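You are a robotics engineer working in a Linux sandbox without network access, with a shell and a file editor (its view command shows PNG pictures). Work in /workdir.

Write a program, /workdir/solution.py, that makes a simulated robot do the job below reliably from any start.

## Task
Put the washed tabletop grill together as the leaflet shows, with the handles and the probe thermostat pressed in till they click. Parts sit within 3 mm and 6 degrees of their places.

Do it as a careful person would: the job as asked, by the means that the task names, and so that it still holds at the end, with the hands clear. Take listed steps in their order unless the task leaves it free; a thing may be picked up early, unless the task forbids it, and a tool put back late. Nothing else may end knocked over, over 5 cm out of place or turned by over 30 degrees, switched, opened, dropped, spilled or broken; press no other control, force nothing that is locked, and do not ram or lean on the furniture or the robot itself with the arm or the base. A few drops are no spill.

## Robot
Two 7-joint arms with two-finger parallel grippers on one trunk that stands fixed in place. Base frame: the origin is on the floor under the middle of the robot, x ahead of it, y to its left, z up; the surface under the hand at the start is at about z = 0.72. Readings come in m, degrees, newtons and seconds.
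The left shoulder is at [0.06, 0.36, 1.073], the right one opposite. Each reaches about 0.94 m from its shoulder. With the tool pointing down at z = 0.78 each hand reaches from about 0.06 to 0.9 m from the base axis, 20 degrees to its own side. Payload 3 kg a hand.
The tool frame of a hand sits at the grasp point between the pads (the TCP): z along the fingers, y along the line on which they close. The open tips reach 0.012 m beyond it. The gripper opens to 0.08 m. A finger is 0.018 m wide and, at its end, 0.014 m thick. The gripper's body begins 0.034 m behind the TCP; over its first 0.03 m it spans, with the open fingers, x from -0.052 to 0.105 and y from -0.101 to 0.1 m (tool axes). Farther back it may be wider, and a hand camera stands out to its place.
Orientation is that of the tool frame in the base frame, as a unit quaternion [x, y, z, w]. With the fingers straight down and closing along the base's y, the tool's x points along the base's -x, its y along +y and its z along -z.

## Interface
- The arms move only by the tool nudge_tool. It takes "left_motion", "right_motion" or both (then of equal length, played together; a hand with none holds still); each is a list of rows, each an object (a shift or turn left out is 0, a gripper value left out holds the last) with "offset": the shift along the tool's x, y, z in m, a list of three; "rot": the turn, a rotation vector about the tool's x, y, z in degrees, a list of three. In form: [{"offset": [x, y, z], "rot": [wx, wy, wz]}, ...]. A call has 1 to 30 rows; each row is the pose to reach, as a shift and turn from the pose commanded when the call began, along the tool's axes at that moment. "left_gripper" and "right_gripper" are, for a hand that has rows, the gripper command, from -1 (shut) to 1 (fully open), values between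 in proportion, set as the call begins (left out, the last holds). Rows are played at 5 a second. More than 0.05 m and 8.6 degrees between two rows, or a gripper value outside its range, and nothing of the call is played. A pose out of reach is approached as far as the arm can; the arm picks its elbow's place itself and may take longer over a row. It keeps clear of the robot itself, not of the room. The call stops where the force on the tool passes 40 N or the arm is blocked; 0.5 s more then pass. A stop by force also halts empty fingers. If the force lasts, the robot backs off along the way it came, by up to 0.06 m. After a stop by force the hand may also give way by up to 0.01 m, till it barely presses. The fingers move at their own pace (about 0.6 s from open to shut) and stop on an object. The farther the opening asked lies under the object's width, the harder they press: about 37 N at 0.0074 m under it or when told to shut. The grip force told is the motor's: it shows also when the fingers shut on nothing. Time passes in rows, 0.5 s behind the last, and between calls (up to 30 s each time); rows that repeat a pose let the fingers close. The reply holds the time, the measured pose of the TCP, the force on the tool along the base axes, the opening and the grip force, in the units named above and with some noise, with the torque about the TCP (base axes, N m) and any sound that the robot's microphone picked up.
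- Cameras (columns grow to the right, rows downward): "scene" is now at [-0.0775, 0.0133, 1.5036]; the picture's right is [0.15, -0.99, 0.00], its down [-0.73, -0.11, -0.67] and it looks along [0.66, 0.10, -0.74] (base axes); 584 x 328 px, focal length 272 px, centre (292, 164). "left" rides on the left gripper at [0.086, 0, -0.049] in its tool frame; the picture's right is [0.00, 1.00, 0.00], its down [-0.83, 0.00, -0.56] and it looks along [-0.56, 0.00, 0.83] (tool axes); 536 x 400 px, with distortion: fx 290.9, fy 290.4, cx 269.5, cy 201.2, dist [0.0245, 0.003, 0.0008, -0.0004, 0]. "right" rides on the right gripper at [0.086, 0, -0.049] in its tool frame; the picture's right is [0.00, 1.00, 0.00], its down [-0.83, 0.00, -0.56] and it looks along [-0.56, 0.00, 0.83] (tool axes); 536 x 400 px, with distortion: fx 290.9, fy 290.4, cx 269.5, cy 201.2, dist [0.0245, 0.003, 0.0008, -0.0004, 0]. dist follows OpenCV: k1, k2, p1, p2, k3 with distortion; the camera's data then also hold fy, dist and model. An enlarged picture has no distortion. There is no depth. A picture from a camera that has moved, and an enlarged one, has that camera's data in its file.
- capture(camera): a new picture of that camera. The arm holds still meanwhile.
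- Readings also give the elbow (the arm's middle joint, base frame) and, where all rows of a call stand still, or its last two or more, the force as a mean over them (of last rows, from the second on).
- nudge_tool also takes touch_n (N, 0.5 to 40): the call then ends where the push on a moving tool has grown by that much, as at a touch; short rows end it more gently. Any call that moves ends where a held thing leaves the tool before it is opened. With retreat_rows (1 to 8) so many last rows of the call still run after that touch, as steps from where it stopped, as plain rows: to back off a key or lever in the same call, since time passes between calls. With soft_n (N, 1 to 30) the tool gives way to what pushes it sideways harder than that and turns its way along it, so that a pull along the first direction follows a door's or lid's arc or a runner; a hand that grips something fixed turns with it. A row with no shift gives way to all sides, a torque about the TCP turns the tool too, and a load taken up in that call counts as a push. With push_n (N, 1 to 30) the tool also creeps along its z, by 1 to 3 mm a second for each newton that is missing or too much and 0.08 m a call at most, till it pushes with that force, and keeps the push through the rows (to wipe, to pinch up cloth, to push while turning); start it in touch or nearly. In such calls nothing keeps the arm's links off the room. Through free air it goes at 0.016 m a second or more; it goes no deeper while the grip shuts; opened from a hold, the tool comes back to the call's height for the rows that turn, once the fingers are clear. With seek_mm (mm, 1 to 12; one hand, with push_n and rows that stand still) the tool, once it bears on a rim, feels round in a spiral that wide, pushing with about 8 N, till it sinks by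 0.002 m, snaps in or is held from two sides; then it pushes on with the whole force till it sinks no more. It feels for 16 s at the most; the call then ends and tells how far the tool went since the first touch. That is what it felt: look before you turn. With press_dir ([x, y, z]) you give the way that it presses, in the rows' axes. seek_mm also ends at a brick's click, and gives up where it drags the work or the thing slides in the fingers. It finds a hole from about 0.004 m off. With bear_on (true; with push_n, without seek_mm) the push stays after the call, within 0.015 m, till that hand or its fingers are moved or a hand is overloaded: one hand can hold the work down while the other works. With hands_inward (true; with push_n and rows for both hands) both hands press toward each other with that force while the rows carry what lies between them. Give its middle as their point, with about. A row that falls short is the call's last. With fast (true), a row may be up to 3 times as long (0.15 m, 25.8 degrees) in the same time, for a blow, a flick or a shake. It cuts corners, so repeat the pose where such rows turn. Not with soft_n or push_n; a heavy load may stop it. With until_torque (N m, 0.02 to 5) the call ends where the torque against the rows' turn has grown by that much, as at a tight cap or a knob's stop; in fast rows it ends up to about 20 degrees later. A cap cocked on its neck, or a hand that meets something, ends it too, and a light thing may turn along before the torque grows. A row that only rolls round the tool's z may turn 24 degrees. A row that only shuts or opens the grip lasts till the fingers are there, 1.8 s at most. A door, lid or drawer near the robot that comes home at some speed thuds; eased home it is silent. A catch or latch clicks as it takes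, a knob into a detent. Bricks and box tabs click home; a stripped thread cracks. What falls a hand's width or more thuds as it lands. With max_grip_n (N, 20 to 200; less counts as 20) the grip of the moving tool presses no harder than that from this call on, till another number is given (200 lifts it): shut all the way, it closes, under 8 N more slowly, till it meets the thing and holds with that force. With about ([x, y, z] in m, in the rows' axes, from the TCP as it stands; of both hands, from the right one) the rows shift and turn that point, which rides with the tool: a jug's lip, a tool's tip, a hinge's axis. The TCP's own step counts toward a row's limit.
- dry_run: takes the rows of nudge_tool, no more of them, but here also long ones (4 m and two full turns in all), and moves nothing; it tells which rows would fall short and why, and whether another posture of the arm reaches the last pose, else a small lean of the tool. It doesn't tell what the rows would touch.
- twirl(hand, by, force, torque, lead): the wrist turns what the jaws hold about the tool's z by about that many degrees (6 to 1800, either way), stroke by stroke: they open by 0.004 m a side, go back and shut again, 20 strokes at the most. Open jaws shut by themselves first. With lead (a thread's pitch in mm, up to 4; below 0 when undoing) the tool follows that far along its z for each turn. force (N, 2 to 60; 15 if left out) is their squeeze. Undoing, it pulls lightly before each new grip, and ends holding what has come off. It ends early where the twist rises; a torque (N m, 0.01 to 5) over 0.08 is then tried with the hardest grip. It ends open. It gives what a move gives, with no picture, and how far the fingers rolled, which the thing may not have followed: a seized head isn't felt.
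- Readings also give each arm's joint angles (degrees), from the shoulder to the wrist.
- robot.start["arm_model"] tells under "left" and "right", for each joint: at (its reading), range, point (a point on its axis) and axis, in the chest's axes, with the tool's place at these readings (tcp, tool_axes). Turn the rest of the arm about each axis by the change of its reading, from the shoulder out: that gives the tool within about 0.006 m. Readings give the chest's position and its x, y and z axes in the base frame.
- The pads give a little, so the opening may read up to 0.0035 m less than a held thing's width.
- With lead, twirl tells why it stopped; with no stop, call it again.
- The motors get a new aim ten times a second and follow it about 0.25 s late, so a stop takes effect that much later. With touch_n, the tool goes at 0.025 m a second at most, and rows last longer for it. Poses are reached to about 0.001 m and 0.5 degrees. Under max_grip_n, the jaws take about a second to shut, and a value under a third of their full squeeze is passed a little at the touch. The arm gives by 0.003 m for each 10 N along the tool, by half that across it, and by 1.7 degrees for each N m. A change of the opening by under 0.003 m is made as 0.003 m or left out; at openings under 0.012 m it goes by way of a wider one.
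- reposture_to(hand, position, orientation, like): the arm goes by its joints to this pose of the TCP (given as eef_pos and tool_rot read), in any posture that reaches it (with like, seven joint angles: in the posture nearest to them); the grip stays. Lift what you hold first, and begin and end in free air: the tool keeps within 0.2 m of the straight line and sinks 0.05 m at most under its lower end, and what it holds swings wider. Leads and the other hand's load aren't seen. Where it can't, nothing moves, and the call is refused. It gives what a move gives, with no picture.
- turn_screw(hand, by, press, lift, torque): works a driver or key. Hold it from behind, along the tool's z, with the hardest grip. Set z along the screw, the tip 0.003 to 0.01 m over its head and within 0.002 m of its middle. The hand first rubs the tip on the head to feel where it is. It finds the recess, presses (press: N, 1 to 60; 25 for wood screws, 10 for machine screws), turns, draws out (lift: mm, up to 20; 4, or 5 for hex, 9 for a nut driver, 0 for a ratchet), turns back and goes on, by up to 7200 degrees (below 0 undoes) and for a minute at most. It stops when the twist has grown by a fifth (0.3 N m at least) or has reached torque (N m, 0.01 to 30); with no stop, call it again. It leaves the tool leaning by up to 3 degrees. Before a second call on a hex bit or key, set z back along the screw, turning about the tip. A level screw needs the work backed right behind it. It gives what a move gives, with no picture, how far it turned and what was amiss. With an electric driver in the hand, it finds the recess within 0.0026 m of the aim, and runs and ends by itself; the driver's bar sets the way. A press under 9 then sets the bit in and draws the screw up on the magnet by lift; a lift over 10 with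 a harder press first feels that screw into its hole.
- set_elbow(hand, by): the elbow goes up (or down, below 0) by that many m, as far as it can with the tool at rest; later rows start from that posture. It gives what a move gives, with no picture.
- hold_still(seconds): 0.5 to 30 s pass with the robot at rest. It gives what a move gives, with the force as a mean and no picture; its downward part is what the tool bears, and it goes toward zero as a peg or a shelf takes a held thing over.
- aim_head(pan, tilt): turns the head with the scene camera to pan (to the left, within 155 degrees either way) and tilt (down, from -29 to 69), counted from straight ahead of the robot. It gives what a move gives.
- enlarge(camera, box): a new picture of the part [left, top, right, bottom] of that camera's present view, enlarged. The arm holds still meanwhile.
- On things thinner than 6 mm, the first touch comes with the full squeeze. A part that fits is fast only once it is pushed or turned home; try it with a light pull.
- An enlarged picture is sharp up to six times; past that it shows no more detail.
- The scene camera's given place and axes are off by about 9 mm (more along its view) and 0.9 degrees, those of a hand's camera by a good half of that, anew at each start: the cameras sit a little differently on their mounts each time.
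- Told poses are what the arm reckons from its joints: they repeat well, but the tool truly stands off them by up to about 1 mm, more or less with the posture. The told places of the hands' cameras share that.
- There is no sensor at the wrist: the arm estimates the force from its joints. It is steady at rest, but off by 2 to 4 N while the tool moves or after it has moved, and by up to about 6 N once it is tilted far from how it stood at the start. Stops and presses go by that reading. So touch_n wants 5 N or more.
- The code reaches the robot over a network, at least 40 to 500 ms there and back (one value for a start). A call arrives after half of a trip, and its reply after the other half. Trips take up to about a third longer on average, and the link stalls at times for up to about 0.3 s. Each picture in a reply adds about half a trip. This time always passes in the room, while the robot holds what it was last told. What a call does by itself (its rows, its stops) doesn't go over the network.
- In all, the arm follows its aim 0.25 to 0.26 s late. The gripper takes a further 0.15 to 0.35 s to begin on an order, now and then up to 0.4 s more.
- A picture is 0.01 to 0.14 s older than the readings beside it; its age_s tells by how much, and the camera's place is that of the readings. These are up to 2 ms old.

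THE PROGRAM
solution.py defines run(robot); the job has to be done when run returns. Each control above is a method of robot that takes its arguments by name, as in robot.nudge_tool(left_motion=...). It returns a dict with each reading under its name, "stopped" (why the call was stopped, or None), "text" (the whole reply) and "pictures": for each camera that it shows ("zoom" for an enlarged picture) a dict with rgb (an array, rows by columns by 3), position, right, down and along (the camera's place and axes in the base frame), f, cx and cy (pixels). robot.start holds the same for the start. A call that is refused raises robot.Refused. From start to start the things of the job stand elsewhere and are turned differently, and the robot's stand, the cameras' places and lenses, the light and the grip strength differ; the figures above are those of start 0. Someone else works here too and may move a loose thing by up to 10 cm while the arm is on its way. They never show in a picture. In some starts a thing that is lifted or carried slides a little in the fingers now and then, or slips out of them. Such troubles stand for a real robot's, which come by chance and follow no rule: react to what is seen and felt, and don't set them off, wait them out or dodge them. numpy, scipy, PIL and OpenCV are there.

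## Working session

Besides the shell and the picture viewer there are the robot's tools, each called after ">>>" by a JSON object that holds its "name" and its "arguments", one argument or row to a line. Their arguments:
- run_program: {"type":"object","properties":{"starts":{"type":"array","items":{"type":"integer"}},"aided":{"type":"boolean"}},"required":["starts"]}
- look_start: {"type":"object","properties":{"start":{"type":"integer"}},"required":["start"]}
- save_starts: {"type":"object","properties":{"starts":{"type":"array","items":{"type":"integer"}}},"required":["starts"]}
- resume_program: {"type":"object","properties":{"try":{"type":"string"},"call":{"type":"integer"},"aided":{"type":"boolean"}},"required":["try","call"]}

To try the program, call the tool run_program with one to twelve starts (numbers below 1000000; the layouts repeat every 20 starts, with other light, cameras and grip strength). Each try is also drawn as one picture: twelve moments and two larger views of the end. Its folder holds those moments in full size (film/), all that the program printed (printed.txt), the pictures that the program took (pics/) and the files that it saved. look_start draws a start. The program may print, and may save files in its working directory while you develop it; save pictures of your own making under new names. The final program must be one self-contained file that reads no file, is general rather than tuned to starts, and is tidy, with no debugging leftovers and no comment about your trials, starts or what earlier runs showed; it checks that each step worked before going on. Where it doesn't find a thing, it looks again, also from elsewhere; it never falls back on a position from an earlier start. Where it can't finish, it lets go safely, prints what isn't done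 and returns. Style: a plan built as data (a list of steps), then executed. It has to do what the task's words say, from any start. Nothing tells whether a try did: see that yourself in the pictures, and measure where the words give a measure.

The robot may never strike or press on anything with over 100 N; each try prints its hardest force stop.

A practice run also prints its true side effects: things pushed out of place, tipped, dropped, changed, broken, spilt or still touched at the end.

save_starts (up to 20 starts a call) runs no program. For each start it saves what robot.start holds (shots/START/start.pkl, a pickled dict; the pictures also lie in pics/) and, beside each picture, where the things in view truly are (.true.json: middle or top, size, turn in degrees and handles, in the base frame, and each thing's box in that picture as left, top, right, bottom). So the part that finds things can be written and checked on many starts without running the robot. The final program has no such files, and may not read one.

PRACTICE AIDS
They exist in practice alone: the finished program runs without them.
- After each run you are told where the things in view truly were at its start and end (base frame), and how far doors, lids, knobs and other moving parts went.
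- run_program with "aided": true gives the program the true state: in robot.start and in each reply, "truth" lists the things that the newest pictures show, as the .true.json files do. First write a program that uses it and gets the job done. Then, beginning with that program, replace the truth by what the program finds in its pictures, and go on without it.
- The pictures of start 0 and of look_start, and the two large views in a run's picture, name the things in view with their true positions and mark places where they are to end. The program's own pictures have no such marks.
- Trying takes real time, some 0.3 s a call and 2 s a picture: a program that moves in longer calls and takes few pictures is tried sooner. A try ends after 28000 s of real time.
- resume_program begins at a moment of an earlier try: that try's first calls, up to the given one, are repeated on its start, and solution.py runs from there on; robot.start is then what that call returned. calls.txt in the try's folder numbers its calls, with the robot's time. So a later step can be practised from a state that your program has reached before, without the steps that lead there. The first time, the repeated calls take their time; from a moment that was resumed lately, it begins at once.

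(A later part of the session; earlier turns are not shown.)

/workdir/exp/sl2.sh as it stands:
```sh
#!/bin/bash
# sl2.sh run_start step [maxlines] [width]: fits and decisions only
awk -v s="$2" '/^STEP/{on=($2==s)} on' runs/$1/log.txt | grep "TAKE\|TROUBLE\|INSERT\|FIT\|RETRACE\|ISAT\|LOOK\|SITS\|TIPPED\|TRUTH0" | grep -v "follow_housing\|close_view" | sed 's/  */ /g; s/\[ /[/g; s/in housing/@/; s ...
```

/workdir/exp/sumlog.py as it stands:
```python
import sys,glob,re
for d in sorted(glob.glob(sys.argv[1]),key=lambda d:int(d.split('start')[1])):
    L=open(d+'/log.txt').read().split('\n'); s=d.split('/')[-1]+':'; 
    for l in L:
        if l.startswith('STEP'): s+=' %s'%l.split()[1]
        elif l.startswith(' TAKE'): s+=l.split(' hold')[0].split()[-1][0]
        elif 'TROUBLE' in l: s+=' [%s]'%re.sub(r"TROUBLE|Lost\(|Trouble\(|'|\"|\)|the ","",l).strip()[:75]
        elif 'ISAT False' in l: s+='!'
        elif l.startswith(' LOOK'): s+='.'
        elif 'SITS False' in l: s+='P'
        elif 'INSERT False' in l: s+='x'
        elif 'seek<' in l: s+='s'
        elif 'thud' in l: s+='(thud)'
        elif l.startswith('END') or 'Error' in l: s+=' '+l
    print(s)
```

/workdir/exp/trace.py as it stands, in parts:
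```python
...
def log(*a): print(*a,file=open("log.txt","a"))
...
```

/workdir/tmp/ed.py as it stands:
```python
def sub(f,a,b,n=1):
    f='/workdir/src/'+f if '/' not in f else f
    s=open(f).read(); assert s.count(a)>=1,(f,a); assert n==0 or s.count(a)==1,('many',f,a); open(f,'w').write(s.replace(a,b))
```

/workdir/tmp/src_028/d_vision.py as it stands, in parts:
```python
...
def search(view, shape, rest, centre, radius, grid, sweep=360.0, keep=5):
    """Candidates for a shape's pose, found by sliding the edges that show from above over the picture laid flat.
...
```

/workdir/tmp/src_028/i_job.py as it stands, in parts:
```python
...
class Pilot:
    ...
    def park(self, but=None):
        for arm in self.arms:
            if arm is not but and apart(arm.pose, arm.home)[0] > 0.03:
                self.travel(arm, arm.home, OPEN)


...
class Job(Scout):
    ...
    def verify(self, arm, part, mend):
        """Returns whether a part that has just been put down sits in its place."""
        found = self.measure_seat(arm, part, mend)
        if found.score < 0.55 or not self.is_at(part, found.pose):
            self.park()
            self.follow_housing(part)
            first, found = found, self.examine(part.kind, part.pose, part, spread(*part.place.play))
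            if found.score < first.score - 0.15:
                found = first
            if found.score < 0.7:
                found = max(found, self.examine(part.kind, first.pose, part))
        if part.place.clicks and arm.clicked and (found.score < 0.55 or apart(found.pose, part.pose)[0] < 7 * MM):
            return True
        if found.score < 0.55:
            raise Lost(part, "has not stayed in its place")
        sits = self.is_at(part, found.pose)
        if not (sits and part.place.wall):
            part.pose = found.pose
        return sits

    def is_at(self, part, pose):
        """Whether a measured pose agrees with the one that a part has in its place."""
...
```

```bash
cd /workdir && cat src/e_arm.py | sed -n 95,289p; sed -n 281,330p src/i_job.py
```

```text
        angles = self.solve(pose)
        if angles is None:
            return np.inf
        room = np.minimum(angles - self.limits[:, 0], self.limits[:, 1] - angles)
        margins = np.array([room.min() - 3, (angles[3] - 38) * 0.8, angles[5] + 10, (115 - abs(angles[4])) * 0.6])
        return np.inf if margins.min() < 0 else float(np.sum((np.maximum(25 - margins, 0) / 12) ** 2))

    def usual_mend(self, pose):
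        """The shift from a told pose to the true one, as it has been seen to be in postures like that one."""
        weights = [sure * np.exp(-(apart(pose, other)[1] / 60) ** 2) for other, _, sure in self.mends]
        total = sum((weight * off for weight, (_, off, _) in zip(weights, self.mends)), np.zeros(3))
        return shift(*total / (sum(weights) + 1))

    # readings

    @property
    def pose(self):
        pose = shift(*self.reply[self.name + "_eef_pos"])
        pose[:3, :3] = Rotation.from_quat(self.reply[self.name + "_tool_rot"]).as_matrix()
        return pose

    @property
    def angles(self):
        return np.array(self.reply[self.name + "_joint angles"])

    @property
    def force(self):
        return np.array(self.reply[self.name + "_wrist_force"])

    @property
    def opening(self):
        return self.reply[self.name + "_finger_gap"] / MM

    @property
    def squeezes(self):
        return self.reply[self.name + "_gripper_force"] > 5

    def bodies(self, tool, gap=None):
        """The hand at a pose, with what it holds."""
        hand = [(finger_shape(round(self.opening if gap is None else gap)), tool), (PALM, tool)]
        return hand + ([(self.load.kind.shape, tool @ self.grip)] if self.load else [])

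    def limbs(self):
        """The upper arm and the forearm where they are now."""
        shape, points = Shape(1000), self.forward(self.angles)[1] / MM
        shape.rod(points[1], points[3], 150)
        shape.rod(points[3], points[5], 130)
        return shape, np.eye(4)

    # moves

    def note(self, reply):
        """Takes in the reply to a move; returns why the move was stopped, if it was."""
        self.reply, self.aim = reply, None
        self.clicked |= bool(re.search(r"heard:.*(snap|click)", reply["text"]))
        if self.load:
            self.load.pose = self.pose @ self.grip
            if "left the tool" in (reply["stopped"] or ""):
                part, self.load = self.load, None
                raise Lost(part, "slipped out of the fingers")
        return reply["stopped"]

    def play(self, poses, gap=None, **options):
        """Plays one call of rows; returns why it was stopped, if it was."""
        back = inv(self.pose if self.aim is None else self.aim)
        steps = [as_step(back @ pose) for pose in poses]
        options[self.name + "_motion"] = [{"offset": s[:3].tolist(), "rot": np.degrees(s[3:]).tolist()} for s in steps]
        if gap is not None:
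            options[self.name + "_gripper"] = float(np.clip(2 * gap / OPEN - 1, -1, 1))
        try:
            stopped = self.note(self.robot.nudge_tool(**options))
        except self.robot.Refused as refusal:
            raise Trouble("a move of the %s hand was refused (%s)" % (self.name, refusal))
        pressed = np.linalg.norm(self.force) > 9 and apart(self.pose, poses[-1])[0] < 0.015
        if pressed and not stopped and "push_n" not in options:
            self.aim = poses[-1]
        return stopped

    def pace(self, path, speed=1.0):
        """Rows along a list of poses, which begin and end gently."""
        path = [self.pose] + list(path)
        steps = [as_step(inv(a) @ b) for a, b in zip(path, path[1:])]
        sizes = [max(np.linalg.norm(s[:3]) / self.ROW_SHIFT, np.degrees(np.linalg.norm(s[3:])) / self.ROW_TURN, 1e-6)
                 for s in steps]
        marks = np.r_[0, np.cumsum(sizes)] / speed
        count = int(np.ceil(marks[-1] + 1))
        strides = np.ones(count)
        strides[[0, -1]] = 0.5
        poses = []
        for at in np.cumsum(strides) / strides.sum() * marks[-1]:
            i = min(np.searchsorted(marks, at, "right") - 1, len(steps) - 1)
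            poses.append(path[i] @ as_pose(steps[i] * (at - marks[i]) / (marks[i + 1] - marks[i])))
        return poses

    def go(self, *path, speed=1.0, gap=None, rest=1, **options):
        """Moves along straight pieces through the poses; returns why it was stopped, if it was."""
        poses = self.pace(path, speed) + [path[-1]] * rest
        while poses:
            count = len(poses) if len(poses) <= 30 and self.short_turn(poses) else 20
            part, poses = poses[:count], poses[count:]
            stopped = self.play(part, gap, **options)
            if stopped:
                return stopped
            distance, angle = apart(self.pose, part[-1])
            if poses and (distance > 0.004 or angle > 0.5):
                if distance > 0.02 or angle > 5:
                    return "fell short"
                poses.insert(0, part[-1])
        return None

    def short_turn(self, poses):
        return max(apart(self.pose, pose)[1] for pose in poses) < 170

    def move(self, *path, **options):
        """Like go, for a way that has to be free."""
        stopped = self.go(*path, **options)
        if stopped:
            raise Trouble("the %s hand could not go on (%s)" % (self.name, stopped))

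    def settle(self, pose):
        """Goes gently to a pose, and once more if the joints have stuck short of it."""
        for _ in range(2):
            self.move(pose, speed=0.3)
            distance, angle = apart(self.pose, pose)
            if distance < 1 * MM and angle < 0.6:
                break

    def feel(self, pose, force, stride=1.2, expected=np.inf):
        """Creeps to a pose, by so many millimetres a row, till it is there or the push has grown by the force.

        The felt force is noisy, so a touch that comes more than the expected millimetres early is tried again.
        """
        stopped = self.go(pose, speed=stride * MM / self.ROW_SHIFT, touch_n=force)
        if stopped and apart(self.pose, pose)[0] > expected * MM:
            return self.feel(pose, force + 1, stride)
        return stopped

    def seek(self, direction, force):
        """Feels round for the opening that the held part has missed, and pushes it in."""
        self.play([self.pose] * 3, push_n=force, seek_mm=4, press_dir=(direction @ self.pose[:3, :3]).tolist())

    def swing(self, tool, start, end):
        """Tips a hanging part up or down, from one share of its angle to another; tool is the pose at the first."""
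        if not self.hold.hang:
            return tool
        level = tool @ self.grip @ inv(self.hold.tip(start))
        path = [level @ self.hold.tip(share) @ inv(self.grip) for share in np.linspace(start, end, 8)]
        self.go(*path[1:], speed=0.25, touch_n=20)
        return path[-1]

    def set_gap(self, gap):
        self.play([self.pose] * 4, gap)

    def route(self, pose, height):
        """A path at a height from over the tool to over a pose, on which the wrist turns as its joints allow."""
        start, goal = self.solve(self.pose), self.solve(pose)
        if goal is None:
            raise Trouble("a pose is out of the %s arm's reach" % self.name)
        start = self.angles if start is None else start
        a, b = self.pose[:3, 3], pose[:3, 3]
        a, b = np.r_[a[:2], max(a[2], height)], np.r_[b[:2], max(b[2], height)]
        first, last = (inv(self.forward(angles)[0]) @ end for angles, end in ((start, self.pose), (goal, pose)))
        path = []
        for share in np.linspace(0, 1, 9):
            between = self.forward(start + (goal - start) * share)[0]
            between = between @ as_pose(as_step(first) * (1 - share) + as_step(last) * share)
            if self.load and self.hold.hang:
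                between = turn(z=heading(between) - heading(self.pose)) @ self.pose
            between[:3, 3] = a + (b - a) * share
            path.append(between)
        return path

    def raise_elbow(self):
        """Brings the elbow back up if it has swung to a side."""
        angles = self.solve(self.pose)
        if angles is None:
            return
        if np.linalg.norm(self.forward(angles)[1][3] - self.forward(self.angles)[1][3]) > 0.06:
            self.note(self.robot.set_elbow(hand=self.name, by=0.2))

    # pictures

    def viewpoint(self, target, bearing, slant, distance, roll=0.0):
        """The tool pose from which the camera looks at a target, along a bearing and a slant from straight down."""
        eye = shift(*target) @ turn(z=bearing) @ turn(y=-slant) @ turn(z=90) @ turn(x=180) @ turn(z=roll)
        return eye @ shift(z=-distance) @ inv(self.camera.place @ self.camera.mount)

    def picture(self, points=None):
        """An enlarged picture that takes in the points, or the camera's whole view."""
        view = self.camera.picture(self.pose, points)
        view.tool = view.told @ inv(self.camera.place)
        view.blockers = [(finger_shape(round(self.opening)), view.tool)]
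        return view



# ------------------------------------------------------------------------------------------------------- handling

class Job(Scout):
    """Carries out the steps of the plan."""

    def __init__(self, robot):
        super().__init__(robot)
        self.origin = None          # the pose from which the held part was taken, and the shift that freed it
        self.placings = []          # each place at which a part has been let go
        self.shares = itertools.cycle((0.5, 1))

    def take(self, part, move):
        bench, arm, hold, shape = self.bench, move.arm, move.hold, part.kind.shape
        part.pose = part.pose @ move.pick_twin
        tool = part.pose @ hold.pose @ turn(x=move.slack)
        self.travel(arm, tool @ BACK_OFF, hold.opening)
        housing = bench.housing
        self.follow_housing()
        if apart(housing, bench.housing)[0] > 8 * MM:
            raise Trouble("the housing has been moved")
        enough = (0.55 if bench.misses_at(part) else 0.72) - part.kind.faint
        bench.misses.append((part.kind, part.middle, arm, hold))
        view = arm.picture(np.vstack([apply(part.pose, shape.frame), around(tool[:3, 3], 0.04)]))
        found = bench.refit(part, [view])
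        if found.score < enough:
            raise Lost(part, "is not where it was")
        part.pose = found.pose
        tool = part.pose @ hold.pose @ turn(x=move.slack)
        arm.settle(tool @ mm(z=-32))
        depth = part.kind.reach_down
        touched = arm.feel(tool @ mm(z=-8), 7, 4, expected=0) or arm.feel(tool @ mm(z=depth), 5, expected=depth + 2)
        if (inv(tool) @ arm.pose)[2, 3] < -3.5 * MM:
            raise Lost(part, "is not free to be grasped")
        if touched:
            arm.move(arm.pose @ mm(z=-1), speed=0.1)
        if part.kind.sway and move.slack:
            most = np.radians(part.kind.sway)
            angle = np.clip((tool @ inv(hold.pose))[2, 1], -most, most) - part.pose[2, 1]
            arm.go(shift(*-part.pose[:3, 1] * angle * (hold.pose[2, 3] - 15 * MM)) @ arm.pose, speed=0.05)
        arm.set_gap(0)
        if not max(hold.width - 3.6, 0.7) < arm.opening < hold.width + 3 + abs(move.slack) / 4:
            raise Lost(part, "did not come between the fingers as it should")
        if abs(move.slack) > 12 > lean(part.pose):
            arm.go(arm.pose @ turn(x=-move.slack / 2), speed=0.1)       # twisted that far, it would jam in its slot
        bench.misses.pop()
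        bench.leave(part)
        arm.load, arm.hold, arm.grip, part.seated = part, hold, inv(hold.pose), False
        self.origin = arm.pose @ arm.grip, self.way_out(part.place) if part.place else mm(z=30)
        arm.swing(arm.pose, 0, 1)
```

```bash
cd /workdir && cat > exp/gstat.py <<'E'
import glob,re,sys,collections
rows=[]
for f in sorted(glob.glob('runs/0[12][0-9]_start*/log.txt')):
    if int(f[5:8])<int(sys.argv[1]): continue
    L=open(f).read().split('\n'); kind=None
    for i,l in enumerate(L):
        m=re.search(r'TAKE (.*?) (left|right)',l)
        if m: kind=m.group(1)
        m=re.search(r'INSERT (\w+) off \[(.*?)\]',l)
        if m and kind and 'guard' in kind:
            off=[float(x) for x in m.group(2).split()]
            sc=[]
            for l2 in L[i+1:i+14]:
                if 'INSERT' in l2 or 'TAKE' in l2: break
                m2=re.search(r'measure_seat_guard (\d\.\d+)',l2)
                if m2: sc.append(float(m2.group(1)))
            rows.append((f.split('/')[1],kind[:4],m.group(1),off[2],max(sc) if sc and m.group(1)=='True' else None))
ok=[r for r in rows if r[2]=='True']
h=collections.Counter(int(r[3]//1) for r in ok); print('True',sorted(h.items()))
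h=collections.Counter(int(r[3]//1) for r in rows if r[2]!='True'); print('False',sorted(h.items()))
h=collections.Counter(round(r[4]*20)/20 for r in ok if r[4] is not None); print('score',sorted(h.items()))
for r in ok:
    if r[3]>3.5 or (r[4] is not None and r[4]<0.8): print(r)
E
python3 exp/gstat.py 15; grep -n "def housing_shape" -A42 src/c_parts.py; grep -n "def side_guard_shape" -A30 src/c_parts.py
```

```text
True [(-5, 1), (-3, 2), (-2, 5), (-1, 41), (0, 254), (1, 134), (2, 18), (3, 2), (5, 1), (6, 1), (7, 4)]
False [(9, 2), (10, 9), (11, 14), (12, 22), (13, 15), (14, 12), (15, 16), (16, 21), (17, 9), (18, 7), (19, 5), (20, 1), (21, 3), (26, 3), (27, 1), (28, 1), (29, 2), (30, 2), (32, 1)]
score [(0.65, 1), (0.7, 1), (0.75, 1), (0.8, 8), (0.85, 49), (0.9, 66), (0.95, 79), (1.0, 1)]
('017_start40', 'slop', 'True', 7.6, None)
('017_start50', 'slop', 'True', 3.6, None)
('017_start50', 'slop', 'True', 7.0, None)
('017_start50', 'slop', 'True', 7.5, None)
('018_start79', 'slop', 'True', 5.6, None)
('019_start79', 'long', 'True', 7.4, None)
('023_start90', 'slop', 'True', 0.3, 0.78)
('025_start119', 'slop', 'True', 0.9, 0.78)
('025_start121', 'slop', 'True', 0.9, 0.72)
('026_start134', 'slop', 'True', 1.8, 0.79)
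('026_start139', 'slop', 'True', -0.0, 0.75)
('028_start145', 'slop', 'True', 6.5, 0.66)
1:def housing_shape():
2-    s = Shape(3)
3-    s.rectangle((-78, 78), (-118, 118), 62, in_red=True)
4-    s.rectangle((-78, 78), (-118, 118), 38.2)
5-    s.rectangle((84.85, 93.15), (-121.5, 121.5), 62, inside=-1, in_red=True)
6-    s.rectangle((-97, -81), (-16, 16), 62, inside=-1, in_red=True)
7-    s.loop([(-100, -39, 9.4), (-100, 39, 9.4), (-100, 39, 34.1), (-100, -39, 34.1)])
8-    s.box((-104, -100), (-108, -68), (10, 38))
9-    s.circle((-104, -88, 24), 8, axis=X)
10-    s.block((-80, 80), (-120, 120), (4, 38))
11-    for side in (1, -1):
12-        s.line((-93, 140 * side, 62), (93, 140 * side, 62), red=-Y * side)
13-        s.line((100 * side, -133, 62), (100 * side, 133, 62), red=-X * side)
14-        s.block((-96, 96), sorted((118 * side, 140 * side)), (4, 62))
15-        s.block(sorted((78 * side, 100 * side)), (-136, 136), (4, 62))
16-        s.rectangle((-66.5, 76.5), (124.85 * side, 133.15 * side), 62, inside=-1, in_red=True)
17-        s.block((-48, 48), sorted((140 * side, 164 * side)), (38, 50))
18-        s.line((-48, 164 * side, 50), (48, 164 * side, 50), red=-Y * side)
19-        s.rod((12 * side, -74, 38), (12 * side, -74, 50), 6)
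20-        s.circle((12 * side, -74, 53), 3.2)
21-        for end in (1, -1):
22-            s.line((48 * end, 140 * side, 50), (48 * end, 164 * side, 50), red=-X * end)
23-            s.circle((34 * end, 153 * side, 50), 8.5, inside=-1)
24-            s.rod((55 * end, 95 * side, 38), (55 * end, 95 * side, 52), 8)
25-            s.circle((55 * end, 95 * side, 55), 4.8)
26-    return s
27-
28-
29-def chute_shape():
30-    s = Shape(1.5)
31-    s.block((-9, 9), (-20, 20), (24, 26))
32-    s.block((-5.1, 5.1), (-13, 13), (0, 24))
33-    s.rectangle((-9, 9), (-20, 20), 26, inside=1)
34-    s.rectangle((-5.3, 5.3), (-16.3, 16.3), 26, inside=-1)
35-    s.rectangle((-9, 9), (-20, 20), 24)
36-    s.rectangle((-5.1, 5.1), (-13, 13), 0)
37-    for i, j in itertools.product((1, -1), repeat=2):
38-        s.line((5.1 * i, 13 * j, 0), (7 * i, 15 * j, 24))
39-    return s
40-
41-
42-def reflector_shape():
43-    s = Shape(3)
104:def side_guard_shape():
105-    s = Shape(2)
106-    s.prism([(-70, -1, 0), (70, -1, 0), (70, -1, 62), (-15, -1, 62), (-70, -1, 30)], (0, 2, 0))
107-    s.box((1, 13), (-1, 1), (62, 70), mark=1)
108-    s.box((63, 70), (-1, 1), (62, 70), mark=1)
109-    for y in (1, -1):
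110-        for a, b in (((70, 20), (70, 62)), ((63, 62), (13, 62)), ((1, 62), (-15, 62)), ((-15, 62), (-70, 30)),
111-                     ((-70, 30), (-70, 20))):
112-            s.line((a[0], y, a[1]), (b[0], y, b[1]))
113-    return s
114-
115-
116-def back_guard_shape():
117-    s = Shape(2.5)
118-    s.block((-120, 120), (-1, 1), (0, 70))
119-    for y in (1, -1):
120-        s.line((-120, y, 70), (120, y, 70))
121-        for x in (120, -120):
122-            s.line((x, y, 20), (x, y, 70), mark=1)
123-    return s
124-
125-
126-def warmer_shape():
127-    s = Shape(3, slides=[*range(-115, 0, 13), *range(11, 116, 13)])
128-    s.block((-23, 23), (-139, 139), (10, 11.7))
129-    for side in (1, -1):
130-        s.box(sorted((23 * side, 21.1 * side)), (-139, 139), (10, 20))
131-        s.block((-23, 23), sorted((138.8 * side, 137 * side)), (0, 11.7))
132-        s.loop([(x, 138.8 * side, z) for x, z in ((-23, 0), (-23, 11.7), (23, 11.7), (23, 0))], mark=1)
133-    return s
134-
```

```bash
cd /workdir && for r in 017_start40 017_start50 018_start79 019_start79; do echo == $r; grep -n -B3 -A9 "INSERT True off \[.* \(7\.[0-9]\|7\. *\|5\.6\)\]" runs/$r/log.txt | grep "INSERT\|guard\|ISAT\|feel<insert" | sed 's/  */ /g' | cut -c1-170 | head -14; done; grep -n "guided" src/*.py | cut -c1-160
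```

```text
== 017_start40
583- #443 t1067 l go<feel<insert n19 {'touch_n': 8} err [ 1. 0.2 -23.4 -0. -0.7 0.1] F [-1.5 2.6 0.9] gap 1.5 q [ -2 23 -2 126 5 33 -7] stopped in row 8 (left hand): TOUC
585: INSERT True off [1.4 3.8 7.6] clicked False
590- FIT f209_verify_guard 0.88/436 0.92/223 0.83/214 moved [-4.4 0. 5.7 -3. 1.4 0.1] in housing [ 0.7 129.1 49.7 -3. 1.4 0.1]
591- ISAT False [-4.4 0. 5.7 -3. 1.4 0.1]
594- FIT f210_examine_guard 0.90/434 0.87/215 0.92/219 moved [-1.5 0.4 0.4 -3.1 -0.1 0.7] in housing [ 3.6 129.5 44.4 -3.1 -0.1 0.7]
== 017_start50
709- #631 t1806 l go<feel<insert n20 {'touch_n': 8} err [ -0. 0. -18.8 -0.3 0.4 -0.3] F [-1.3 0.1 -0.4] gap 1.2 q [ 5 34 1 107 0 40 6] stopped in row 12 (left hand): TOUC
711: INSERT True off [3.9 1. 7. ] clicked False
716- FIT f203_verify_guard 0.66/421 0.71/199 0.61/222 moved [-0.1 0.4 0.6 -0.4 -0.3 -0.4] in housing [ 4.9 129.4 44.6 -0.4 -0.3 -0.4]
717- FIT f204_verify_guard 0.73/414 0.74/192 0.72/222 moved [-6.2 -1. 5.5 -1.4 3. -0.2] in housing [ -1.3 128. 49.5 -1.4 3. -0.2]
718- ISAT False [-6.2 -1. 5.5 -1.4 3. -0.2]
762- #671 t1882 l go<feel<insert n19 {'touch_n': 8} err [ 0.3 -0.2 -23. 0.4 -0.1 0.3] F [-2.6 -0.5 1. ] gap 1.7 q [ 5 34 1 106 0 42 6] stopped in row 9 (left hand): TOUCH
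764: INSERT True off [-3.7 -0.7 7.5] clicked False
769- FIT f226_verify_guard 0.70/414 0.77/214 0.58/205 moved [ 1.6 0.2 2.2 2.3 -0.9 0.3] in housing [ 6.6 129.2 46.2 2.3 -0.9 0.3]
770- FIT f227_verify_guard 0.79/402 0.84/203 0.73/199 moved [-2.6 -0. 8.6 2.7 2.1 0.5] in housing [ 2.4 129. 52.6 2.7 2.1 0.6]
771- ISAT False [-2.6 -0. 8.6 2.7 2.1 0.5]
== 018_start79
537- #438 t902 l go<feel<insert n19 {'touch_n': 8} err [ -2.8 -0.7 -11.3 -0.2 0. 0.2] F [0.2 2.1 0.5] gap 1.2 q [ 29 31 -14 117 9 20 10] stopped in row 14 (left hand): TO
539: INSERT True off [-0.8 -2.6 5.6] clicked False
544- FIT f167_verify_guard 0.91/404 0.99/225 0.79/179 moved [-0.9 -0.1 0.2 1.9 -0. -0. ] in housing [ 4.1 128.9 44.2 1.9 -0. -0. ]
545- ISAT True [-0.9 -0.1 0.2 1.9 -0. -0. ]
546- ISAT True [-0.9 -0.1 0.2 1.9 -0. -0. ]
547-STEP 11 sloped splash guard call 443 t 908 real 1728
548- TAKE sloped splash guard left hold 10 slack -4 at [153.8 16.9 4.5 3.2 -3.2 -89. ] to [ 5. -129. 44. 0. 0. 0.]
== 019_start79
181- #156 t308 l go<feel<insert n19 {'touch_n': 8} err [ -0.4 0.1 -12.8 -0.2 0.4 -0.1] F [-1.2 1.2 0.3] gap 1.6 q [ 11 56 19 69 -19 57 -58] stopped in row 15 (left hand):
183: INSERT True off [ 4.1 -0.2 7.4] clicked False
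188- FIT f075_verify_guard 0.34/430 0.61/178 0.14/252 moved [-0.5 0.2 0.2 -6.1 -0.1 -0.5] in housing [ 89.2 0.5 44.2 -4.8 4.7 -90.4]
189- FIT f076_verify_guard 0.57/410 0.66/178 0.52/232 moved [-4.4 1. 6.2 -7.3 4.2 -0.7] in housing [ 90. 4.4 50.2 -2.4 9.1 -90.5]
190-RESULT long 0 (1, 3.2, 0.5) m [-4.4, 1.0, 6.2, -7.3, 4.2, -0.7] F [-0.9, 0.5, 0.3] long_splash_guard(93,21,89|-90,8) sloped_splash_guard(6,127,79|0,4) sloped_splash_g
191-STEP 10 sloped splash guard call 162 t 316 real 600
192- TAKE sloped splash guard left hold 0 slack 0 at [ 5. 129. 44. -0. 0. -0.] to [ 5. 129. 44. 0. 0. 0.]
src/g_bench.py:9:    guided: float = 3.0             # how far before it the part is already guided, mm
src/g_bench.py:27:    return Place(pose, (0, 0, 26), guided=9, within=2.3, play=(1.2, 0.5, 0.5, 3, 0.4, 0.3), tries=tries, wall=wall)
src/h_planning.py:61:        stops = [Place(mm(0, y, 38), drop=6, guided=3.5) for y in (153, -153)]
src/h_planning.py:73:    stops += [Place(inv(bench.housing) @ pose, guided=9, exact=kind is INSULATOR) for pose in poses
src/i_job.py:408:        if seek and short() > place.guided:
src/i_job.py:410:        if short() > place.guided:
src/j_plan.py:5:ON_GUARDS = Place(mm(43, 0, 96), (0, 0, 26), drop=2, guided=10, within=2.2)
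src/j_plan.py:8:    (Job.put_in, CHUTE, Place(mm(-89, 0, 38), (0, 0, 22), drop=10, guided=8)),
src/j_plan.py:13:    *[(Job.put_in, HANDLE, Place(mm(0, y, 38), (0, 0, 22), guided=11, clicks=True)) for y in (153, -153)],
src/j_plan.py:18:    (Job.put_in, THERMOSTAT, socket(mm(-104, -88, 10), 45, guided=25, clicks=True)),
src/j_plan.py:19:    (Job.put_in, CUP, socket(mm(-72.3, 0, 10), 87, drop=2, guided=5, within=2.4)),
```

```bash
cd /workdir && python3 exp/sumlog.py 'runs/028_start14[48]' | cut -c1-700; for r in 142 147; do echo == $r; exp/sl2.sh 028_start$r 13 40 150 | grep -v "_take_"; done; echo == 149; exp/sl2.sh 028_start149 14 40 150 | grep -v "_take_"
```

```text
028_start144: 0r 1l 2l 3r 4r 5llr 6r 7l 8l [carrying handle slipped out of fingers call 287]l 9r 10l 11l 12l [long splash guard slipped out of fingers call 423]l.. 13r 14l [probe thermostat is not where it was call 500]l 15r.... END t 1286 real 1975 calls 599
028_start148: 0r 1l 2l 3l 4l 5 [(choose insulator cannot be brought to its place by either hand call 155]lrrr 6l [right hand could not go on (stopped in row 17 (right hand: arm was blocked;]l 7l [cooking plate slipped out of fingers call 299]l 8l 9r 10l 11l 12l.. 13l 14r 15r.... END t 1256 real 2053 calls 592
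== 142
 TAKE bun warmer left hold 14 slack 0 at [13.1 -493.5 4.3 0.7 1.2 82.8] to [43. 0. 96. 0. 0. 0.]
 f216_grip_warmer 0.85/383 0.80/75 0.86/308 [-1.2 0.4 -0.6 0.4 -0.1 -0.6] @ [42.3 0.3 147.6 0.6 -0.2 -0.6]
 f217_grip_warmer 0.82/386 0.86/75 0.79/311 [-1.5 0.1 -0.6 0.4 0. -0.5] @ [42. -0.1 147.6 0.6 -0.1 -0.5]
 f220_grip_warmer 0.83/438 0.87/75 0.80/363 [-1.3 -0. -0.6 0.4 -0.1 -0.6] @ [42.7 -1.5 125.6 0.2 0.1 0.2]
 f221_grip_warmer 0.84/436 0.88/75 0.82/362 [-0.9 -0.5 0. -0. 0.4 0.1] @ [41.9 -1.5 125.6 0.2 0.4 0.3]
 INSERT True off [0.2 0. 1.3] clicked False
 f224_seat_warmer 0.82/781 0.82/293 0.81/488 [0.7 -1.4 4.9 -1.7 -1.6 0.6] @ [43.7 -1.4 100.9 -1.7 -1.6 0.6]
 f225_seat_warmer 0.80/783 0.82/294 0.79/489 [0.8 -1.4 5. -1.8 -2.1 0.6] @ [43.8 -1.4 101. -1.8 -2.1 0.6]
 ISAT False [0.7 -1.4 4.9 -1.7 -1.6 0.6]
 f227_examine_warmer 0.83/1015 0.79/512 0.89/503 [-0.8 -1.3 5.6 -1.9 0.4 0.7] @ [42.2 -1.3 101.6 -1.9 0.4 0.7]
 f228_examine_warmer 0.75/1015 0.69/512 0.82/503 [-0.8 -1.8 6.2 -2.1 0.1 0.7] @ [42.2 -1.8 102.2 -2.1 0.1 0.7]
 ISAT False [-0.8 -1.3 5.6 -1.9 0.4 0.7]
 TAKE bun warmer left hold 0 slack 0 at [42.2 -1.3 101.6 -1.9 0.4 0.7] to [43. 0. 96. 0. 0. 0.]
 f233_grip_warmer 0.91/520 0.91/154 0.91/366 [-0.1 -0.2 -0.8 -0.5 0.5 -0.2] @ [43.2 0.9 145.3 -1.3 -0.2 179.6]
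 f236_grip_warmer 0.90/569 0.96/154 0.89/415 [-0.1 -0.4 -0.7 -0.4 0.7 -0.2] @ [42. -0.3 124.9 -0. -0.3 -179.8]
 INSERT True off [0.2 -0.1 0. ] clicked False
 f239_seat_warmer 0.87/823 0.89/331 0.87/492 [-2.4 1.7 0.1 0.2 0.1 0.1] @ [45.4 -1.7 96.1 0.2 -0.3 -179.9]
 ISAT False [-2.4 1.7 0.1 0.2 0.1 0.1]
 f241_examine_warmer 0.83/1024 0.82/516 0.84/508 [-1.6 2.2 0.8 0.5 0.4 0. ] @ [44.6 -2.2 96.8 0.6 -0.7 -180. ]
 f242_examine_warmer 0.83/1024 0.81/516 0.84/508 [-1.7 2.4 0.8 0.4 0.6 0. ] @ [44.7 -2.4 96.8 0.9 -0.6 -179.9]
 ISAT True [-1.6 2.2 0.8 0.5 0.4 0. ]
 TAKE bun warmer left hold 0 slack 0 at [45.4 -2.9 96.1 0.4 -0.3 -179.9] to [43. 0. 96. 0. 0. 0.]
 f294_grip_warmer 0.91/516 0.95/150 0.90/366 [-0.1 0.1 -0.4 -0.3 0.4 0. ] @ [42.9 0.7 145.4 0.5 -0.2 -180. ]
 f297_grip_warmer 0.90/564 0.97/152 0.88/412 [0.1 0.2 -0.8 -0.2 0.3 0.1] @ [41.5 -1. 124.1 -0.3 -0.4 -179.9]
 INSERT True off [-0.2 -0.3 -0. ] clicked False
 f300_seat_warmer 0.90/824 0.89/331 0.91/493 [0.7 1.7 0.2 0.2 0.7 0.2] @ [42.3 -1.7 96.2 1.1 -0.4 -179.8]
 ISAT True [0.7 1.7 0.2 0.2 0.7 0.2]
 ISAT True [0.7 1.7 0.2 0.2 0.7 0.2]
 LOOK sloped splash guard left seat 10 call 654
 f303_seat_guard 0.89/252 0.89/127 0.90/126 [0. -0. 0.4 4.4 0.1 -0.1] @ [5. 129. 44.4 4.4 0.1 -0.1]
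 SITS True
 LOOK sloped splash guard left seat 11 call 657
 f306_seat_guard 0.94/256 0.94/130 0.94/126 [0.8 -0.2 0.4 0.4 0.1 0.1] @ [5.8 -129.2 44.4 0.4 0.1 0.1]
 SITS True
 LOOK long splash guard left seat 12 call 660
 f309_seat_guard 0.92/405 0.94/191 0.88/213 [1.1 0.1 0.2 -2. 0.1 -0.1] @ [89.1 -1.1 44.2 -1.5 1.6 -90.1]
 SITS True
== 147
 TAKE bun warmer right hold 0 slack 0 at [0.8 -447.4 5.9 -0.2 0.3 90.1] to [43. 0. 96. 0. 0. 0.]
 f188_grip_warmer 0.85/477 0.95/120 0.82/357 [0.2 -0.5 -0.4 0.1 0.6 0. ] @ [39.3 -0.5 146.1 0.5 0.5 0.7]
 f191_grip_warmer 0.87/527 0.96/119 0.85/408 [0.1 -0.8 -0.5 0.1 0.4 0.1] @ [42.4 -0.3 125. -0. -0. -0.1]
 INSERT True off [-0.1 1.1 2.2] clicked False
 f194_seat_warmer 0.89/802 0.96/319 0.87/483 [0.8 2.1 0.2 0.1 0.6 0.7] @ [43.8 2.1 96.2 0.1 0.6 0.7]
 ISAT False [0.8 2.1 0.2 0.1 0.6 0.7]
 f196_examine_warmer 0.92/1020 0.89/514 0.95/506 [2.4 2.7 -1.2 -0.1 -0.1 0.4] @ [45.4 2.7 94.8 -0.1 -0.1 0.4]
 ISAT False [2.4 2.7 -1.2 -0.1 -0.1 0.4]
 TAKE bun warmer left hold 0 slack 0 at [45.4 2.7 94.8 -0.1 -0.1 0.4] to [43. 0. 96. 0. 0. 0.]
 f201_grip_warmer 0.92/487 0.97/132 0.90/355 [0. 1.4 1. -0. 0.2 -0.1] @ [43.8 -0.1 147.5 -0.1 -0.5 179.8]
 f204_grip_warmer 0.81/540 0.96/132 0.79/408 [-0. 1. 0.8 -0.2 0.4 -0.1] @ [44.3 0.9 123.7 -0.2 0. -179.9]
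 f205_grip_warmer 0.84/538 0.97/130 0.82/408 [-0.2 0.1 0. -0. 1.2 -0. ] @ [44.5 0.4 123.9 1.5 -0.2 -179.9]
 INSERT True off [0.1 -0.5 -0.4] clicked False
 f208_seat_warmer 0.90/811 0.94/327 0.89/484 [-0.9 -0.2 -0.3 0.1 0. 0.2] @ [43.9 0.2 95.7 0.1 -0.1 -179.8]
 ISAT True [-0.9 -0.2 -0.3 0.1 0. 0.2]
 ISAT True [-0.9 -0.2 -0.3 0.1 0. 0.2]
== 149
 TAKE probe thermostat right hold 1 slack 0 at [-94.8 -234.7 5.7 0.3 0.1 0.6] to [-104. -88. 10. 0. 0. 0.]
 f200_grip_thermostat 0.75/141 0.75/141 0.00/0 [-0.6 1.1 -2.2 0.4 0.7 0.3] @ [-148.9 -87.8 29.7 0.3 1.4 0.1]
 f201_grip_thermostat 0.76/140 0.75/139 0.00/0 [-0.9 1.2 -2.5 0.8 1. 0.2] @ [-149.2 -87.7 29.5 0.6 1.6 0.1]
 f204_grip_thermostat 0.72/139 0.72/139 0.00/0 [-0.9 0.1 -2.4 -0.2 0.7 -0.4] @ [-149.7 -89.9 9.8 -0.9 0.1 -0.6]
 f205_grip_thermostat 0.71/140 0.70/140 0.00/0 [-0.5 -0.7 -0.4 -0.1 0.2 -1.1] @ [-150. -89.6 9.6 -0.4 0.4 -0.9]
 INSERT True off [2. -1.8 -2.4] clicked True
 f208_seat_thermostat 0.92/171 0.99/135 0.52/36 [3.1 -2.4 -0.6 0.1 -0.3 0.8] @ [-100.9 -90.4 9.4 0.1 -0.3 0.8]
 ISAT False [3.1 -2.4 -0.6 0.1 -0.3 0.8]
 f210_examine_thermostat 0.93/282 0.96/138 0.90/144 [0.2 0.7 -0.5 0.1 0.1 -0.1] @ [-103.8 -87.3 9.5 0.1 0.1 -0.1]
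```

```bash
cd /workdir && awk '/^STEP/{on=($2==6)} on' runs/028_start148/log.txt | head -30 | sed 's/  */ /g' | cut -c1-330; echo; awk '/^STEP/{on=($2==14)} on' runs/028_start149/log.txt | grep -A22 "f205" | sed 's/  */ /g' | cut -c1-230
```

```text
STEP 6 heating element call 261 t 614 real 1191
 TAKE heating element left hold 1 slack 0 at [ 114.8 -239.9 4.7 0.7 -0.5 -167.5] to [ 0. -74. 39.7 0. 0. 0. ]
 #262 t622 r go<move<travel n17 g80.0 err [ 2.4 9.3 2.1 -0.5 -0.1 -0.6] F [-0.1 -0.5 -0.3] gap 80.1 q [ 32 -39 -46 153 -31 60 10] stopped in row 17 (right hand): the arm was blocked 
 TROUBLE Trouble('the right hand could not go on (stopped in row 17 (right hand): the arm was blocked; the commanded pose is now the measured one)') call 262
 #264 t625 l go<move<let_go n6 err [-0.1 0.7 0.7 0. 0. 0. ] F [ 0.3 1.2 -0.1] gap 79.8 q 
 #265 t626 l go<move<travel n4 g80.0 err [ 0.7 -0.2 -0.8 0.2 0. 0. ] F [ 0.2 0.4 -0.3] gap 79.8 q 
 FIT f117_follow_housing_housing 0.93/1262 moved [-0. 0. 0. 0. 0. 0.] in housing [-0. 0. 0. 0. 0. 0.]
 TAKE heating element left hold 1 slack 0 at [ 114.8 -239.9 4.7 0.7 -0.5 -167.5] to [ 0. -74. 39.7 0. 0. 0. ]
 #267 t634 l go<move<travel n15 g54 err [-0.4 -0.2 2.4 -0.1 0.2 0.1] F [ 0.1 1.7 -0.3] gap 53.9 q [ 26 56 8 72 -20 64 -36] 
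 FIT f118_follow_housing_housing 0.82/843 moved [ 0. -0.1 -0. 0. 0. 0. ] in housing [ 0. -0.1 -0. 0. 0. 0. ]
 FIT f119_take_element 0.94/294 moved [ 0.5 -0.4 0.6 -0.1 -0.4 0.3] in housing [ 114.1 -239.6 5.3 0.1 -0.4 -167.2]
 #270 t636 l go<move<settle n4 err [ 0.6 0.6 0. -0. -0.2 -0.1] F [0.5 1.2 1.2] gap 53.9 q 
 #271 t639 l go<feel<take n8 {'touch_n': 7} err [-0. -0.1 -0.7 -0. -0.2 -0.1] F [0. 1. 0.1] gap 53.9 q 
 #272 t642 l go<feel<take n10 {'touch_n': 5} err [-0.2 0. -0. 0. 0.4 -0.1] F [ 1.6 -0.1 1. ] gap 53.9 q [ 26 60 7 72 -20 60 -35] 
 #273 t644 l set_gap<take<take n4 g0 err [ 0.4 -0. 0.2 0.1 -0.1 -0.1] F [ 1.7 -0.1 0.8] gap 43.7 q 
 #274 t647 l go<feel<take n10 {'touch_n': 14} err [-0.4 0.1 0.3 0. 0. 0. ] F [ 2. 0.6 -2.7] gap 43.7 q [ 26 57 7 74 -20 62 -36] 
 #275 t649 l go<move<travel n4 err [ 0.5 0.2 -0.6 -0. 0. 0. ] F [ 0.1 1.5 -2.9] gap 43.7 q 
 #276 t654 l go<move<travel n20 err [-0.6 0.1 0.3 -0. 0.1 0.3] F [-0.5 -0.5 -1.9] gap 43.7 q [ 20 30 1 116 16 38 35] 
 #277 t657 l go<move<travel n13 err [ 0.7 -0.1 -0.1 0.1 0.1 0.4] F [ 0.8 0.6 -3. ] gap 43.7 q [ 22 21 -4 131 36 28 76] 
 FIT f120_follow_housing_housing 0.90/1025 moved [-0. 0.1 -0. 0. 0. -0. ] in housing [-0. 0.1 -0. 0. 0. -0. ]
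 FIT f121_close_view_housing 0.73/36 moved [ 0.4 -0.4 -0. -0. -0. -0. ] in housing [ 0.4 -0.7 -0. -0. -0. -0. ]
 FIT f122_measure_grip_element 0.83/343 0.97/110 0.75/231 moved [ 0. -0.1 -0.1 -3.6 -0. -0.2] in housing [ 0.4 -74.8 92.1 -3.6 -0.1 -0.1]
 FIT f123_measure_grip_element 0.87/350 0.96/119 0.83/231 moved [ 0.1 -0.2 -0.1 -4.1 -0.3 -0.6] in housing [ 0.5 -74.9 92.1 -4. -0.3 -0.5]
 #280 t660 l go<move<line_up n4 err [-0.2 -0.1 0.6 0.1 -0.2 -0.3] F [-0.3 1.1 -2.4] gap 43.7 q 
 #281 t662 l go<move<settle n4 err [ 0.3 -0.4 -0.1 -0.1 -0.2 0. ] F [-0.5 1.7 -0.6] gap 43.7 q 
 FIT f124_follow_housing_housing 0.89/936 moved [ 0.1 -0. 0. 0. 0. 0. ] in housing [ 0.1 -0. 0. 0. 0. 0. ]
 FIT f125_close_view_housing 0.56/22 moved [-0.2 -0.1 -0. -0. 0. 0. ] in housing [ 0.2 -0.8 -0.1 -0. -0. -0. ]
 FIT f126_measure_grip_element 0.87/351 0.97/112 0.83/239 moved [ 0. -0.2 -0. -3.8 0.1 -0.1] in housing [ 0.7 -75.2 70.3 0. 0.2 -0.1]
 #284 t665 l go<move<settle n3 err [-0.8 0.5 -0. -0.2 -0.1 -0. ] F [-0.5 0.8 -1.2] gap 43.7 q 
 #285 t669 l go<feel<insert n20 {'touch_n': 8} err [ 0.8 -0. -5.6 -0.1 0.2 -0. ] F [-1. 2.8 3.2] gap 43.7 q [ 23 29 -3 129 35 22 77] stopped in row 18 (left hand): TOUCH 

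 FIT f205_measure_grip_thermostat 0.71/140 0.70/140 0.00/0 moved [-0.5 -0.7 -0.4 -0.1 0.2 -1.1] in housing [-150. -89.6 9.6 -0.4 0.4 -0.9]
 #432 t930 r go<move<settle n3 err [ 0.4 -0.1 0.2 0. -0. 0.6] F [-1.7 -0.6 -1.2] gap 39.7 q 
 #433 t933 r go<feel<level_with_table n14 {'touch_n': 5} err [ 0.2 -0. -0.7 -0.1 -0.1 -0.1] F [-1.8 -1.5 1.3] gap 39.7 q [ 49 40 6 118 -38 20 -90] 
 #434 t935 r go<move<settle n4 err [-0.3 0.3 0.2 -0.1 -0.1 0.1] F [-0.7 -1.5 -0.2] gap 39.7 q 
 #435 t941 r go<feel<insert n28 {'touch_n': 8} err [-8.4 -1. -0.3 0.1 -0. 0. ] F [-2.1 0.5 -1. ] gap 39.7 q [ 44 41 8 114 -37 23 -97] stopped in row 26 (right hand): TOUCH 
 #436 SOUND ['heard: snap']
 #436 t944 r go<feel<press_home n10 {'touch_n': 16} err [-4.5 1.5 1.5 0.1 0.1 -0.5] F [-12.5 -4.2 -3.1] gap 39.7 q [ 44 41 8 114 -37 22 -97] 
 #437 t946 r go<move<press_home n3 err [ 2. 0.2 0.5 -0. 0.1 -0. ] F [ 3.3 4. -4.3] gap 39.7 q 
 INSERT True off [ 2. -1.8 -2.4] clicked True
 #438 t948 r set_gap<let_go<put n4 g48.699999999999996 err [ 0. -0.1 0. -0.1 -0. -0. ] F [-0.9 -0.3 0.9] gap 48.9 q 
 #439 t950 r go<move<let_go n6 err [-1.6 0.8 -1.2 0.3 0.1 -0.4] F [-0.1 -0.3 0.4] gap 48.9 q 
 FIT f206_follow_housing_housing 0.98/58 moved [ 1.1 -1.4 0. -0. 0. 0.4] in housing [ 1.1 -1.4 0. -0. 0. 0.4]
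 FIT f207_close_view_housing 0.57/36 moved [ 2.9 -0.6 0. -0. -0. -0. ] in housing [ 2.2 -1. 0.5 -0. -0. 0. ]
 FIT f208_measure_seat_thermostat 0.92/171 0.99/135 0.52/36 moved [ 3.1 -2.4 -0.6 0.1 -0.3 0.8] in housing [-100.9 -90.4 9.4 0.1 -0.3 0.8]
 ISAT False [ 3.1 -2.4 -0.6 0.1 -0.3 0.8]
 #442 t957 r go<move<travel n20 g80.0 err [ 1. 1.3 -0.7 -0.1 0.1 0.4] F [-1.4 -1.4 1.3] gap 79.9 q [ 12 -27 -10 160 -10 46 -23] 
 #443 t959 r go<move<travel n6 g80.0 err [-0.9 -0.6 -0.3 -0.2 -0.2 -0.5] F [1.3 1.3 0.7] gap 79.9 q 
 FIT f209_follow_housing_housing 0.89/386 moved [ 1.7 -1. 0. -0. 0. 0.8] in housing [ 1.7 -1. 0. -0. 0. 0.8]
 #445 t962 l go<move<travel n11 g80.0 err [-0.1 -0.1 0.7 -0.2 0.2 -0.1] F [-0.5 1.7 -0.6] gap 79.9 q [ 27 13 2 137 8 41 23] 
 #447 t966 l go<move<travel n12 g80.0 err [-0.2 0.5 -0.1 -0.1 -0.2 -0.1] F [-1.2 1.6 -0.7] gap 79.9 q [ 26 12 7 139 -16 39 -29] 
 FIT f210_examine_thermostat 0.93/282 0.96/138 0.90/144 moved [ 0.2 0.7 -0.5 0.1 0.1 -0.1] in housing [-103.8 -87.3 9.5 0.1 0.1 -0.1]
```

```bash
cd /workdir && grep -l "was blocked" runs/02[0-9]_*/log.txt | wc -l; grep -H "was blocked" runs/02[0-9]_*/log.txt | grep -v TROUBLE | sed 's/  */ /g' | cut -c1-200 | head -20; awk '/^STEP/{on=($2==5)} on' runs/028_start148/log.txt | grep "^ *#" | tail -8 | sed 's/  */ /g' | cut -c1-200; sed -n 1,94p src/e_arm.py
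```

```text
1
runs/028_start148/log.txt: #262 t622 r go<move<travel n17 g80.0 err [ 2.4 9.3 2.1 -0.5 -0.1 -0.6] F [-0.1 -0.5 -0.3] gap 80.1 q [ 32 -39 -46 153 -31 60 10] stopped in row 17 (right hand): the arm was 
 #248 t596 r go<feel<take n9 {'touch_n': 14} err [-0.1 0.3 0. 0. 0. 0. ] F [ 0. -0.8 -3. ] gap 16.1 q [ 62 43 -11 92 10 46 -57] 
 #249 t599 r go<move<travel n8 err [-0.1 -0.2 0.2 0.1 0.1 -0.2] F [-0.6 -0.8 -1.7] gap 16.1 q 
 #252 t602 r go<move<line_up n3 err [-0. 0.4 -0.1 0.2 -0.1 0.3] F [ 0.2 -0.2 -0.7] gap 16.1 q 
 #253 t604 r go<move<settle n4 err [ 0.5 -0.3 -0.1 -0.1 0.2 0.3] F [-0.6 -1.4 0.8] gap 16.1 q 
 #256 t606 r go<move<settle n3 err [-0.8 0.5 0.1 -0.3 0.2 -0.2] F [ 0.4 -1.7 0.3] gap 16.1 q 
 #257 t610 r go<feel<insert n12 {'touch_n': 8} err [-0. -0.6 -0.1 0.1 -0.3 -0.2] F [-1.1 -0.1 0.1] gap 16.1 q [ 65 49 -18 90 19 44 -21] 
 #258 t612 r set_gap<let_go<put n4 g25.099999999999998 err [ 0. 0.1 -0.1 0. 0. 0. ] F [-1.1 0. 0.3] gap 25.2 q 
 #259 t614 r go<move<let_go n6 err [-0.2 0.2 0.3 0. 0. 0. ] F [ 0.4 -2.2 -2.4] gap 25.2 q 
# ----------------------------------------------------------------------------------------------------------- arms

class Camera:
    """A camera on a carrier: a hand, or for the head camera the robot's base."""

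    def __init__(self, robot, name, carrier):
        self.robot, self.name = robot, name
        self.first = View(robot.start["pictures"][name])
        self.place = inv(carrier) @ self.first.told
        self.mount = np.eye(4)
        self.focal_scale = 1.0

    def picture(self, carrier, points=None, most=5.0):
        frame = self.first.size
        low, high = np.zeros(2), frame.astype(float)
        if points is not None:
            local = apply(inv(carrier @ self.place @ self.mount), points)
            pixels = self.first.focal * local[:, :2] / np.maximum(local[:, 2:], 0.02) + self.first.centre
            pixels = np.clip(pixels, low, high)
            size = frame * np.clip(np.max((np.ptp(pixels, axis=0) + 10) / frame), 1 / most, 1)
            low = np.clip((pixels.min(0) + pixels.max(0) - size) / 2, 0, frame - size)
            high = low + size
        box = [int(round(v)) for v in (*low, *high)]
        view = View(self.robot.enlarge(camera=self.name, box=box)["pictures"]["zoom"], self.mount)
        view.focal *= self.focal_scale
        return view


class Arm:
    """One arm with its hand and camera. Moves are given as poses of the tool in the base frame."""
    ROW_SHIFT, ROW_TURN = 0.044, 7.8

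    def __init__(self, robot, name):
        self.robot, self.name = robot, name
        self.side = 1 if name == "left" else -1
        self.reply = robot.start
        model = robot.start["arm_model"][name]
        chest = shift(*robot.start["chest position"])
        chest[:3, :3] = np.array(robot.start["chest axes"]).T
        tool = shift(*model["tcp"])
        tool[:3, :3] = Rotation.from_matrix(np.array(model["tool_axes"]).T).as_matrix()
        self.rest_tool = chest @ tool
        self.rest_angles = np.array(model["at"])
        self.points = apply(chest, model["point"])
        self.axes = unit(np.array(model["axis"])) @ chest[:3, :3].T
        self.limits = np.array(model["range"])
        self.camera = Camera(robot, name, self.pose)
        self.aim = None                 # the commanded pose, while the tool is pressed away from it
        self.load = None                # the part in the fingers
        self.hold = None                # how it was grasped
        self.grip = None                # its pose in the tool's frame
        self.clicked = False
        self.mends = []                 # tool poses, how far the tool truly stood off them, and how sure that is
        self.home = shift(0.42, 0.46 * self.side, 1.02) @ DOWN

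    # kinematics

    def forward(self, angles):
        """The tool's pose, and the points and axes of the joints."""
        moved, points, axes = np.eye(4), np.zeros((7, 3)), np.zeros((7, 3))
        for i, change in enumerate(np.radians(angles - self.rest_angles)):
            points[i], axes[i] = moved[:3, :3] @ self.points[i] + moved[:3, 3], moved[:3, :3] @ self.axes[i]
            joint = np.eye(4)
            joint[:3, :3] = cv2.Rodrigues(self.axes[i] * change)[0]
            joint[:3, 3] = self.points[i] - joint[:3, :3] @ self.points[i]
            moved = moved @ joint
        return moved @ self.rest_tool, points, axes

    def solve(self, pose):
        """The joint angles that reach a pose with the elbow up, or None."""
        towards = pose[:3, 3] - 0.2 * pose[:3, 2] - self.points[0]
        if np.linalg.norm(towards) > 0.83:
            return None
        swing = np.degrees(np.arctan2(towards[1], towards[0])) * self.axes[0, 2]
        angles = np.array([swing, 20.0, 0.0, 110.0, 0.0, 50.0, 0.0])
        reached, _, axes = self.forward(angles)
        rest = Rotation.from_matrix(pose[:3, :3] @ reached[:3, :3].T).as_quat()
        angles[6] = np.degrees(2 * np.arctan2(rest[:3] @ axes[6], rest[3]))
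        pull = np.array([0, 0, 1, 0, 0.08, 0, 0]) * 3e-5
        for _ in range(30):
            reached, points, axes = self.forward(angles)
            error = np.r_[pose[:3, 3] - reached[:3, 3], cv2.Rodrigues(pose[:3, :3] @ reached[:3, :3].T)[0].ravel()]
            if np.linalg.norm(error) < 2e-4:
                middle = self.limits[6].mean()
                angles[6] = (angles[6] - middle + 180) % 360 - 180 + middle
                return angles
            slopes = np.c_[np.cross(axes, reached[:3, 3] - points), axes]
            step = np.linalg.solve(slopes @ slopes.T + np.diag(pull + 5e-6), slopes @ error - pull * np.radians(angles))
            angles += np.degrees(step) * min(1, 0.5 / np.abs(step).max())
            angles[3] = max(angles[3], 29.0)
        return None

    def strain(self, pose):
        """How awkward a pose is: near zero where it is easy, infinite where it is not to be used."""
```

```bash
cd /workdir && python3 - <<'E'
exec(open('/workdir/tmp/ed.py').read())
sub('src/i_job.py','''        if found.score < 0.55 or not self.is_at(part, found.pose):
            self.park()''','''        if found.score < (0.72 if part.place.wall else 0.55) or not self.is_at(part, found.pose):
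            self.park()''')
E
cat tmp/ed.py; grep -n "0.72 if" src/i_job.py; R=runs/028_start145:10 ./mk
```

```text
def sub(f,a,b,n=1):
    f='/workdir/src/'+f if '/' not in f else f
    s=open(f).read(); assert s.count(a)>=1,(f,a); assert n==0 or s.count(a)==1,('many',f,a); open(f,'w').write(s.replace(a,b))
464:        if found.score < (0.72 if part.place.wall else 0.55) or not self.is_at(part, found.pose):call 288
```

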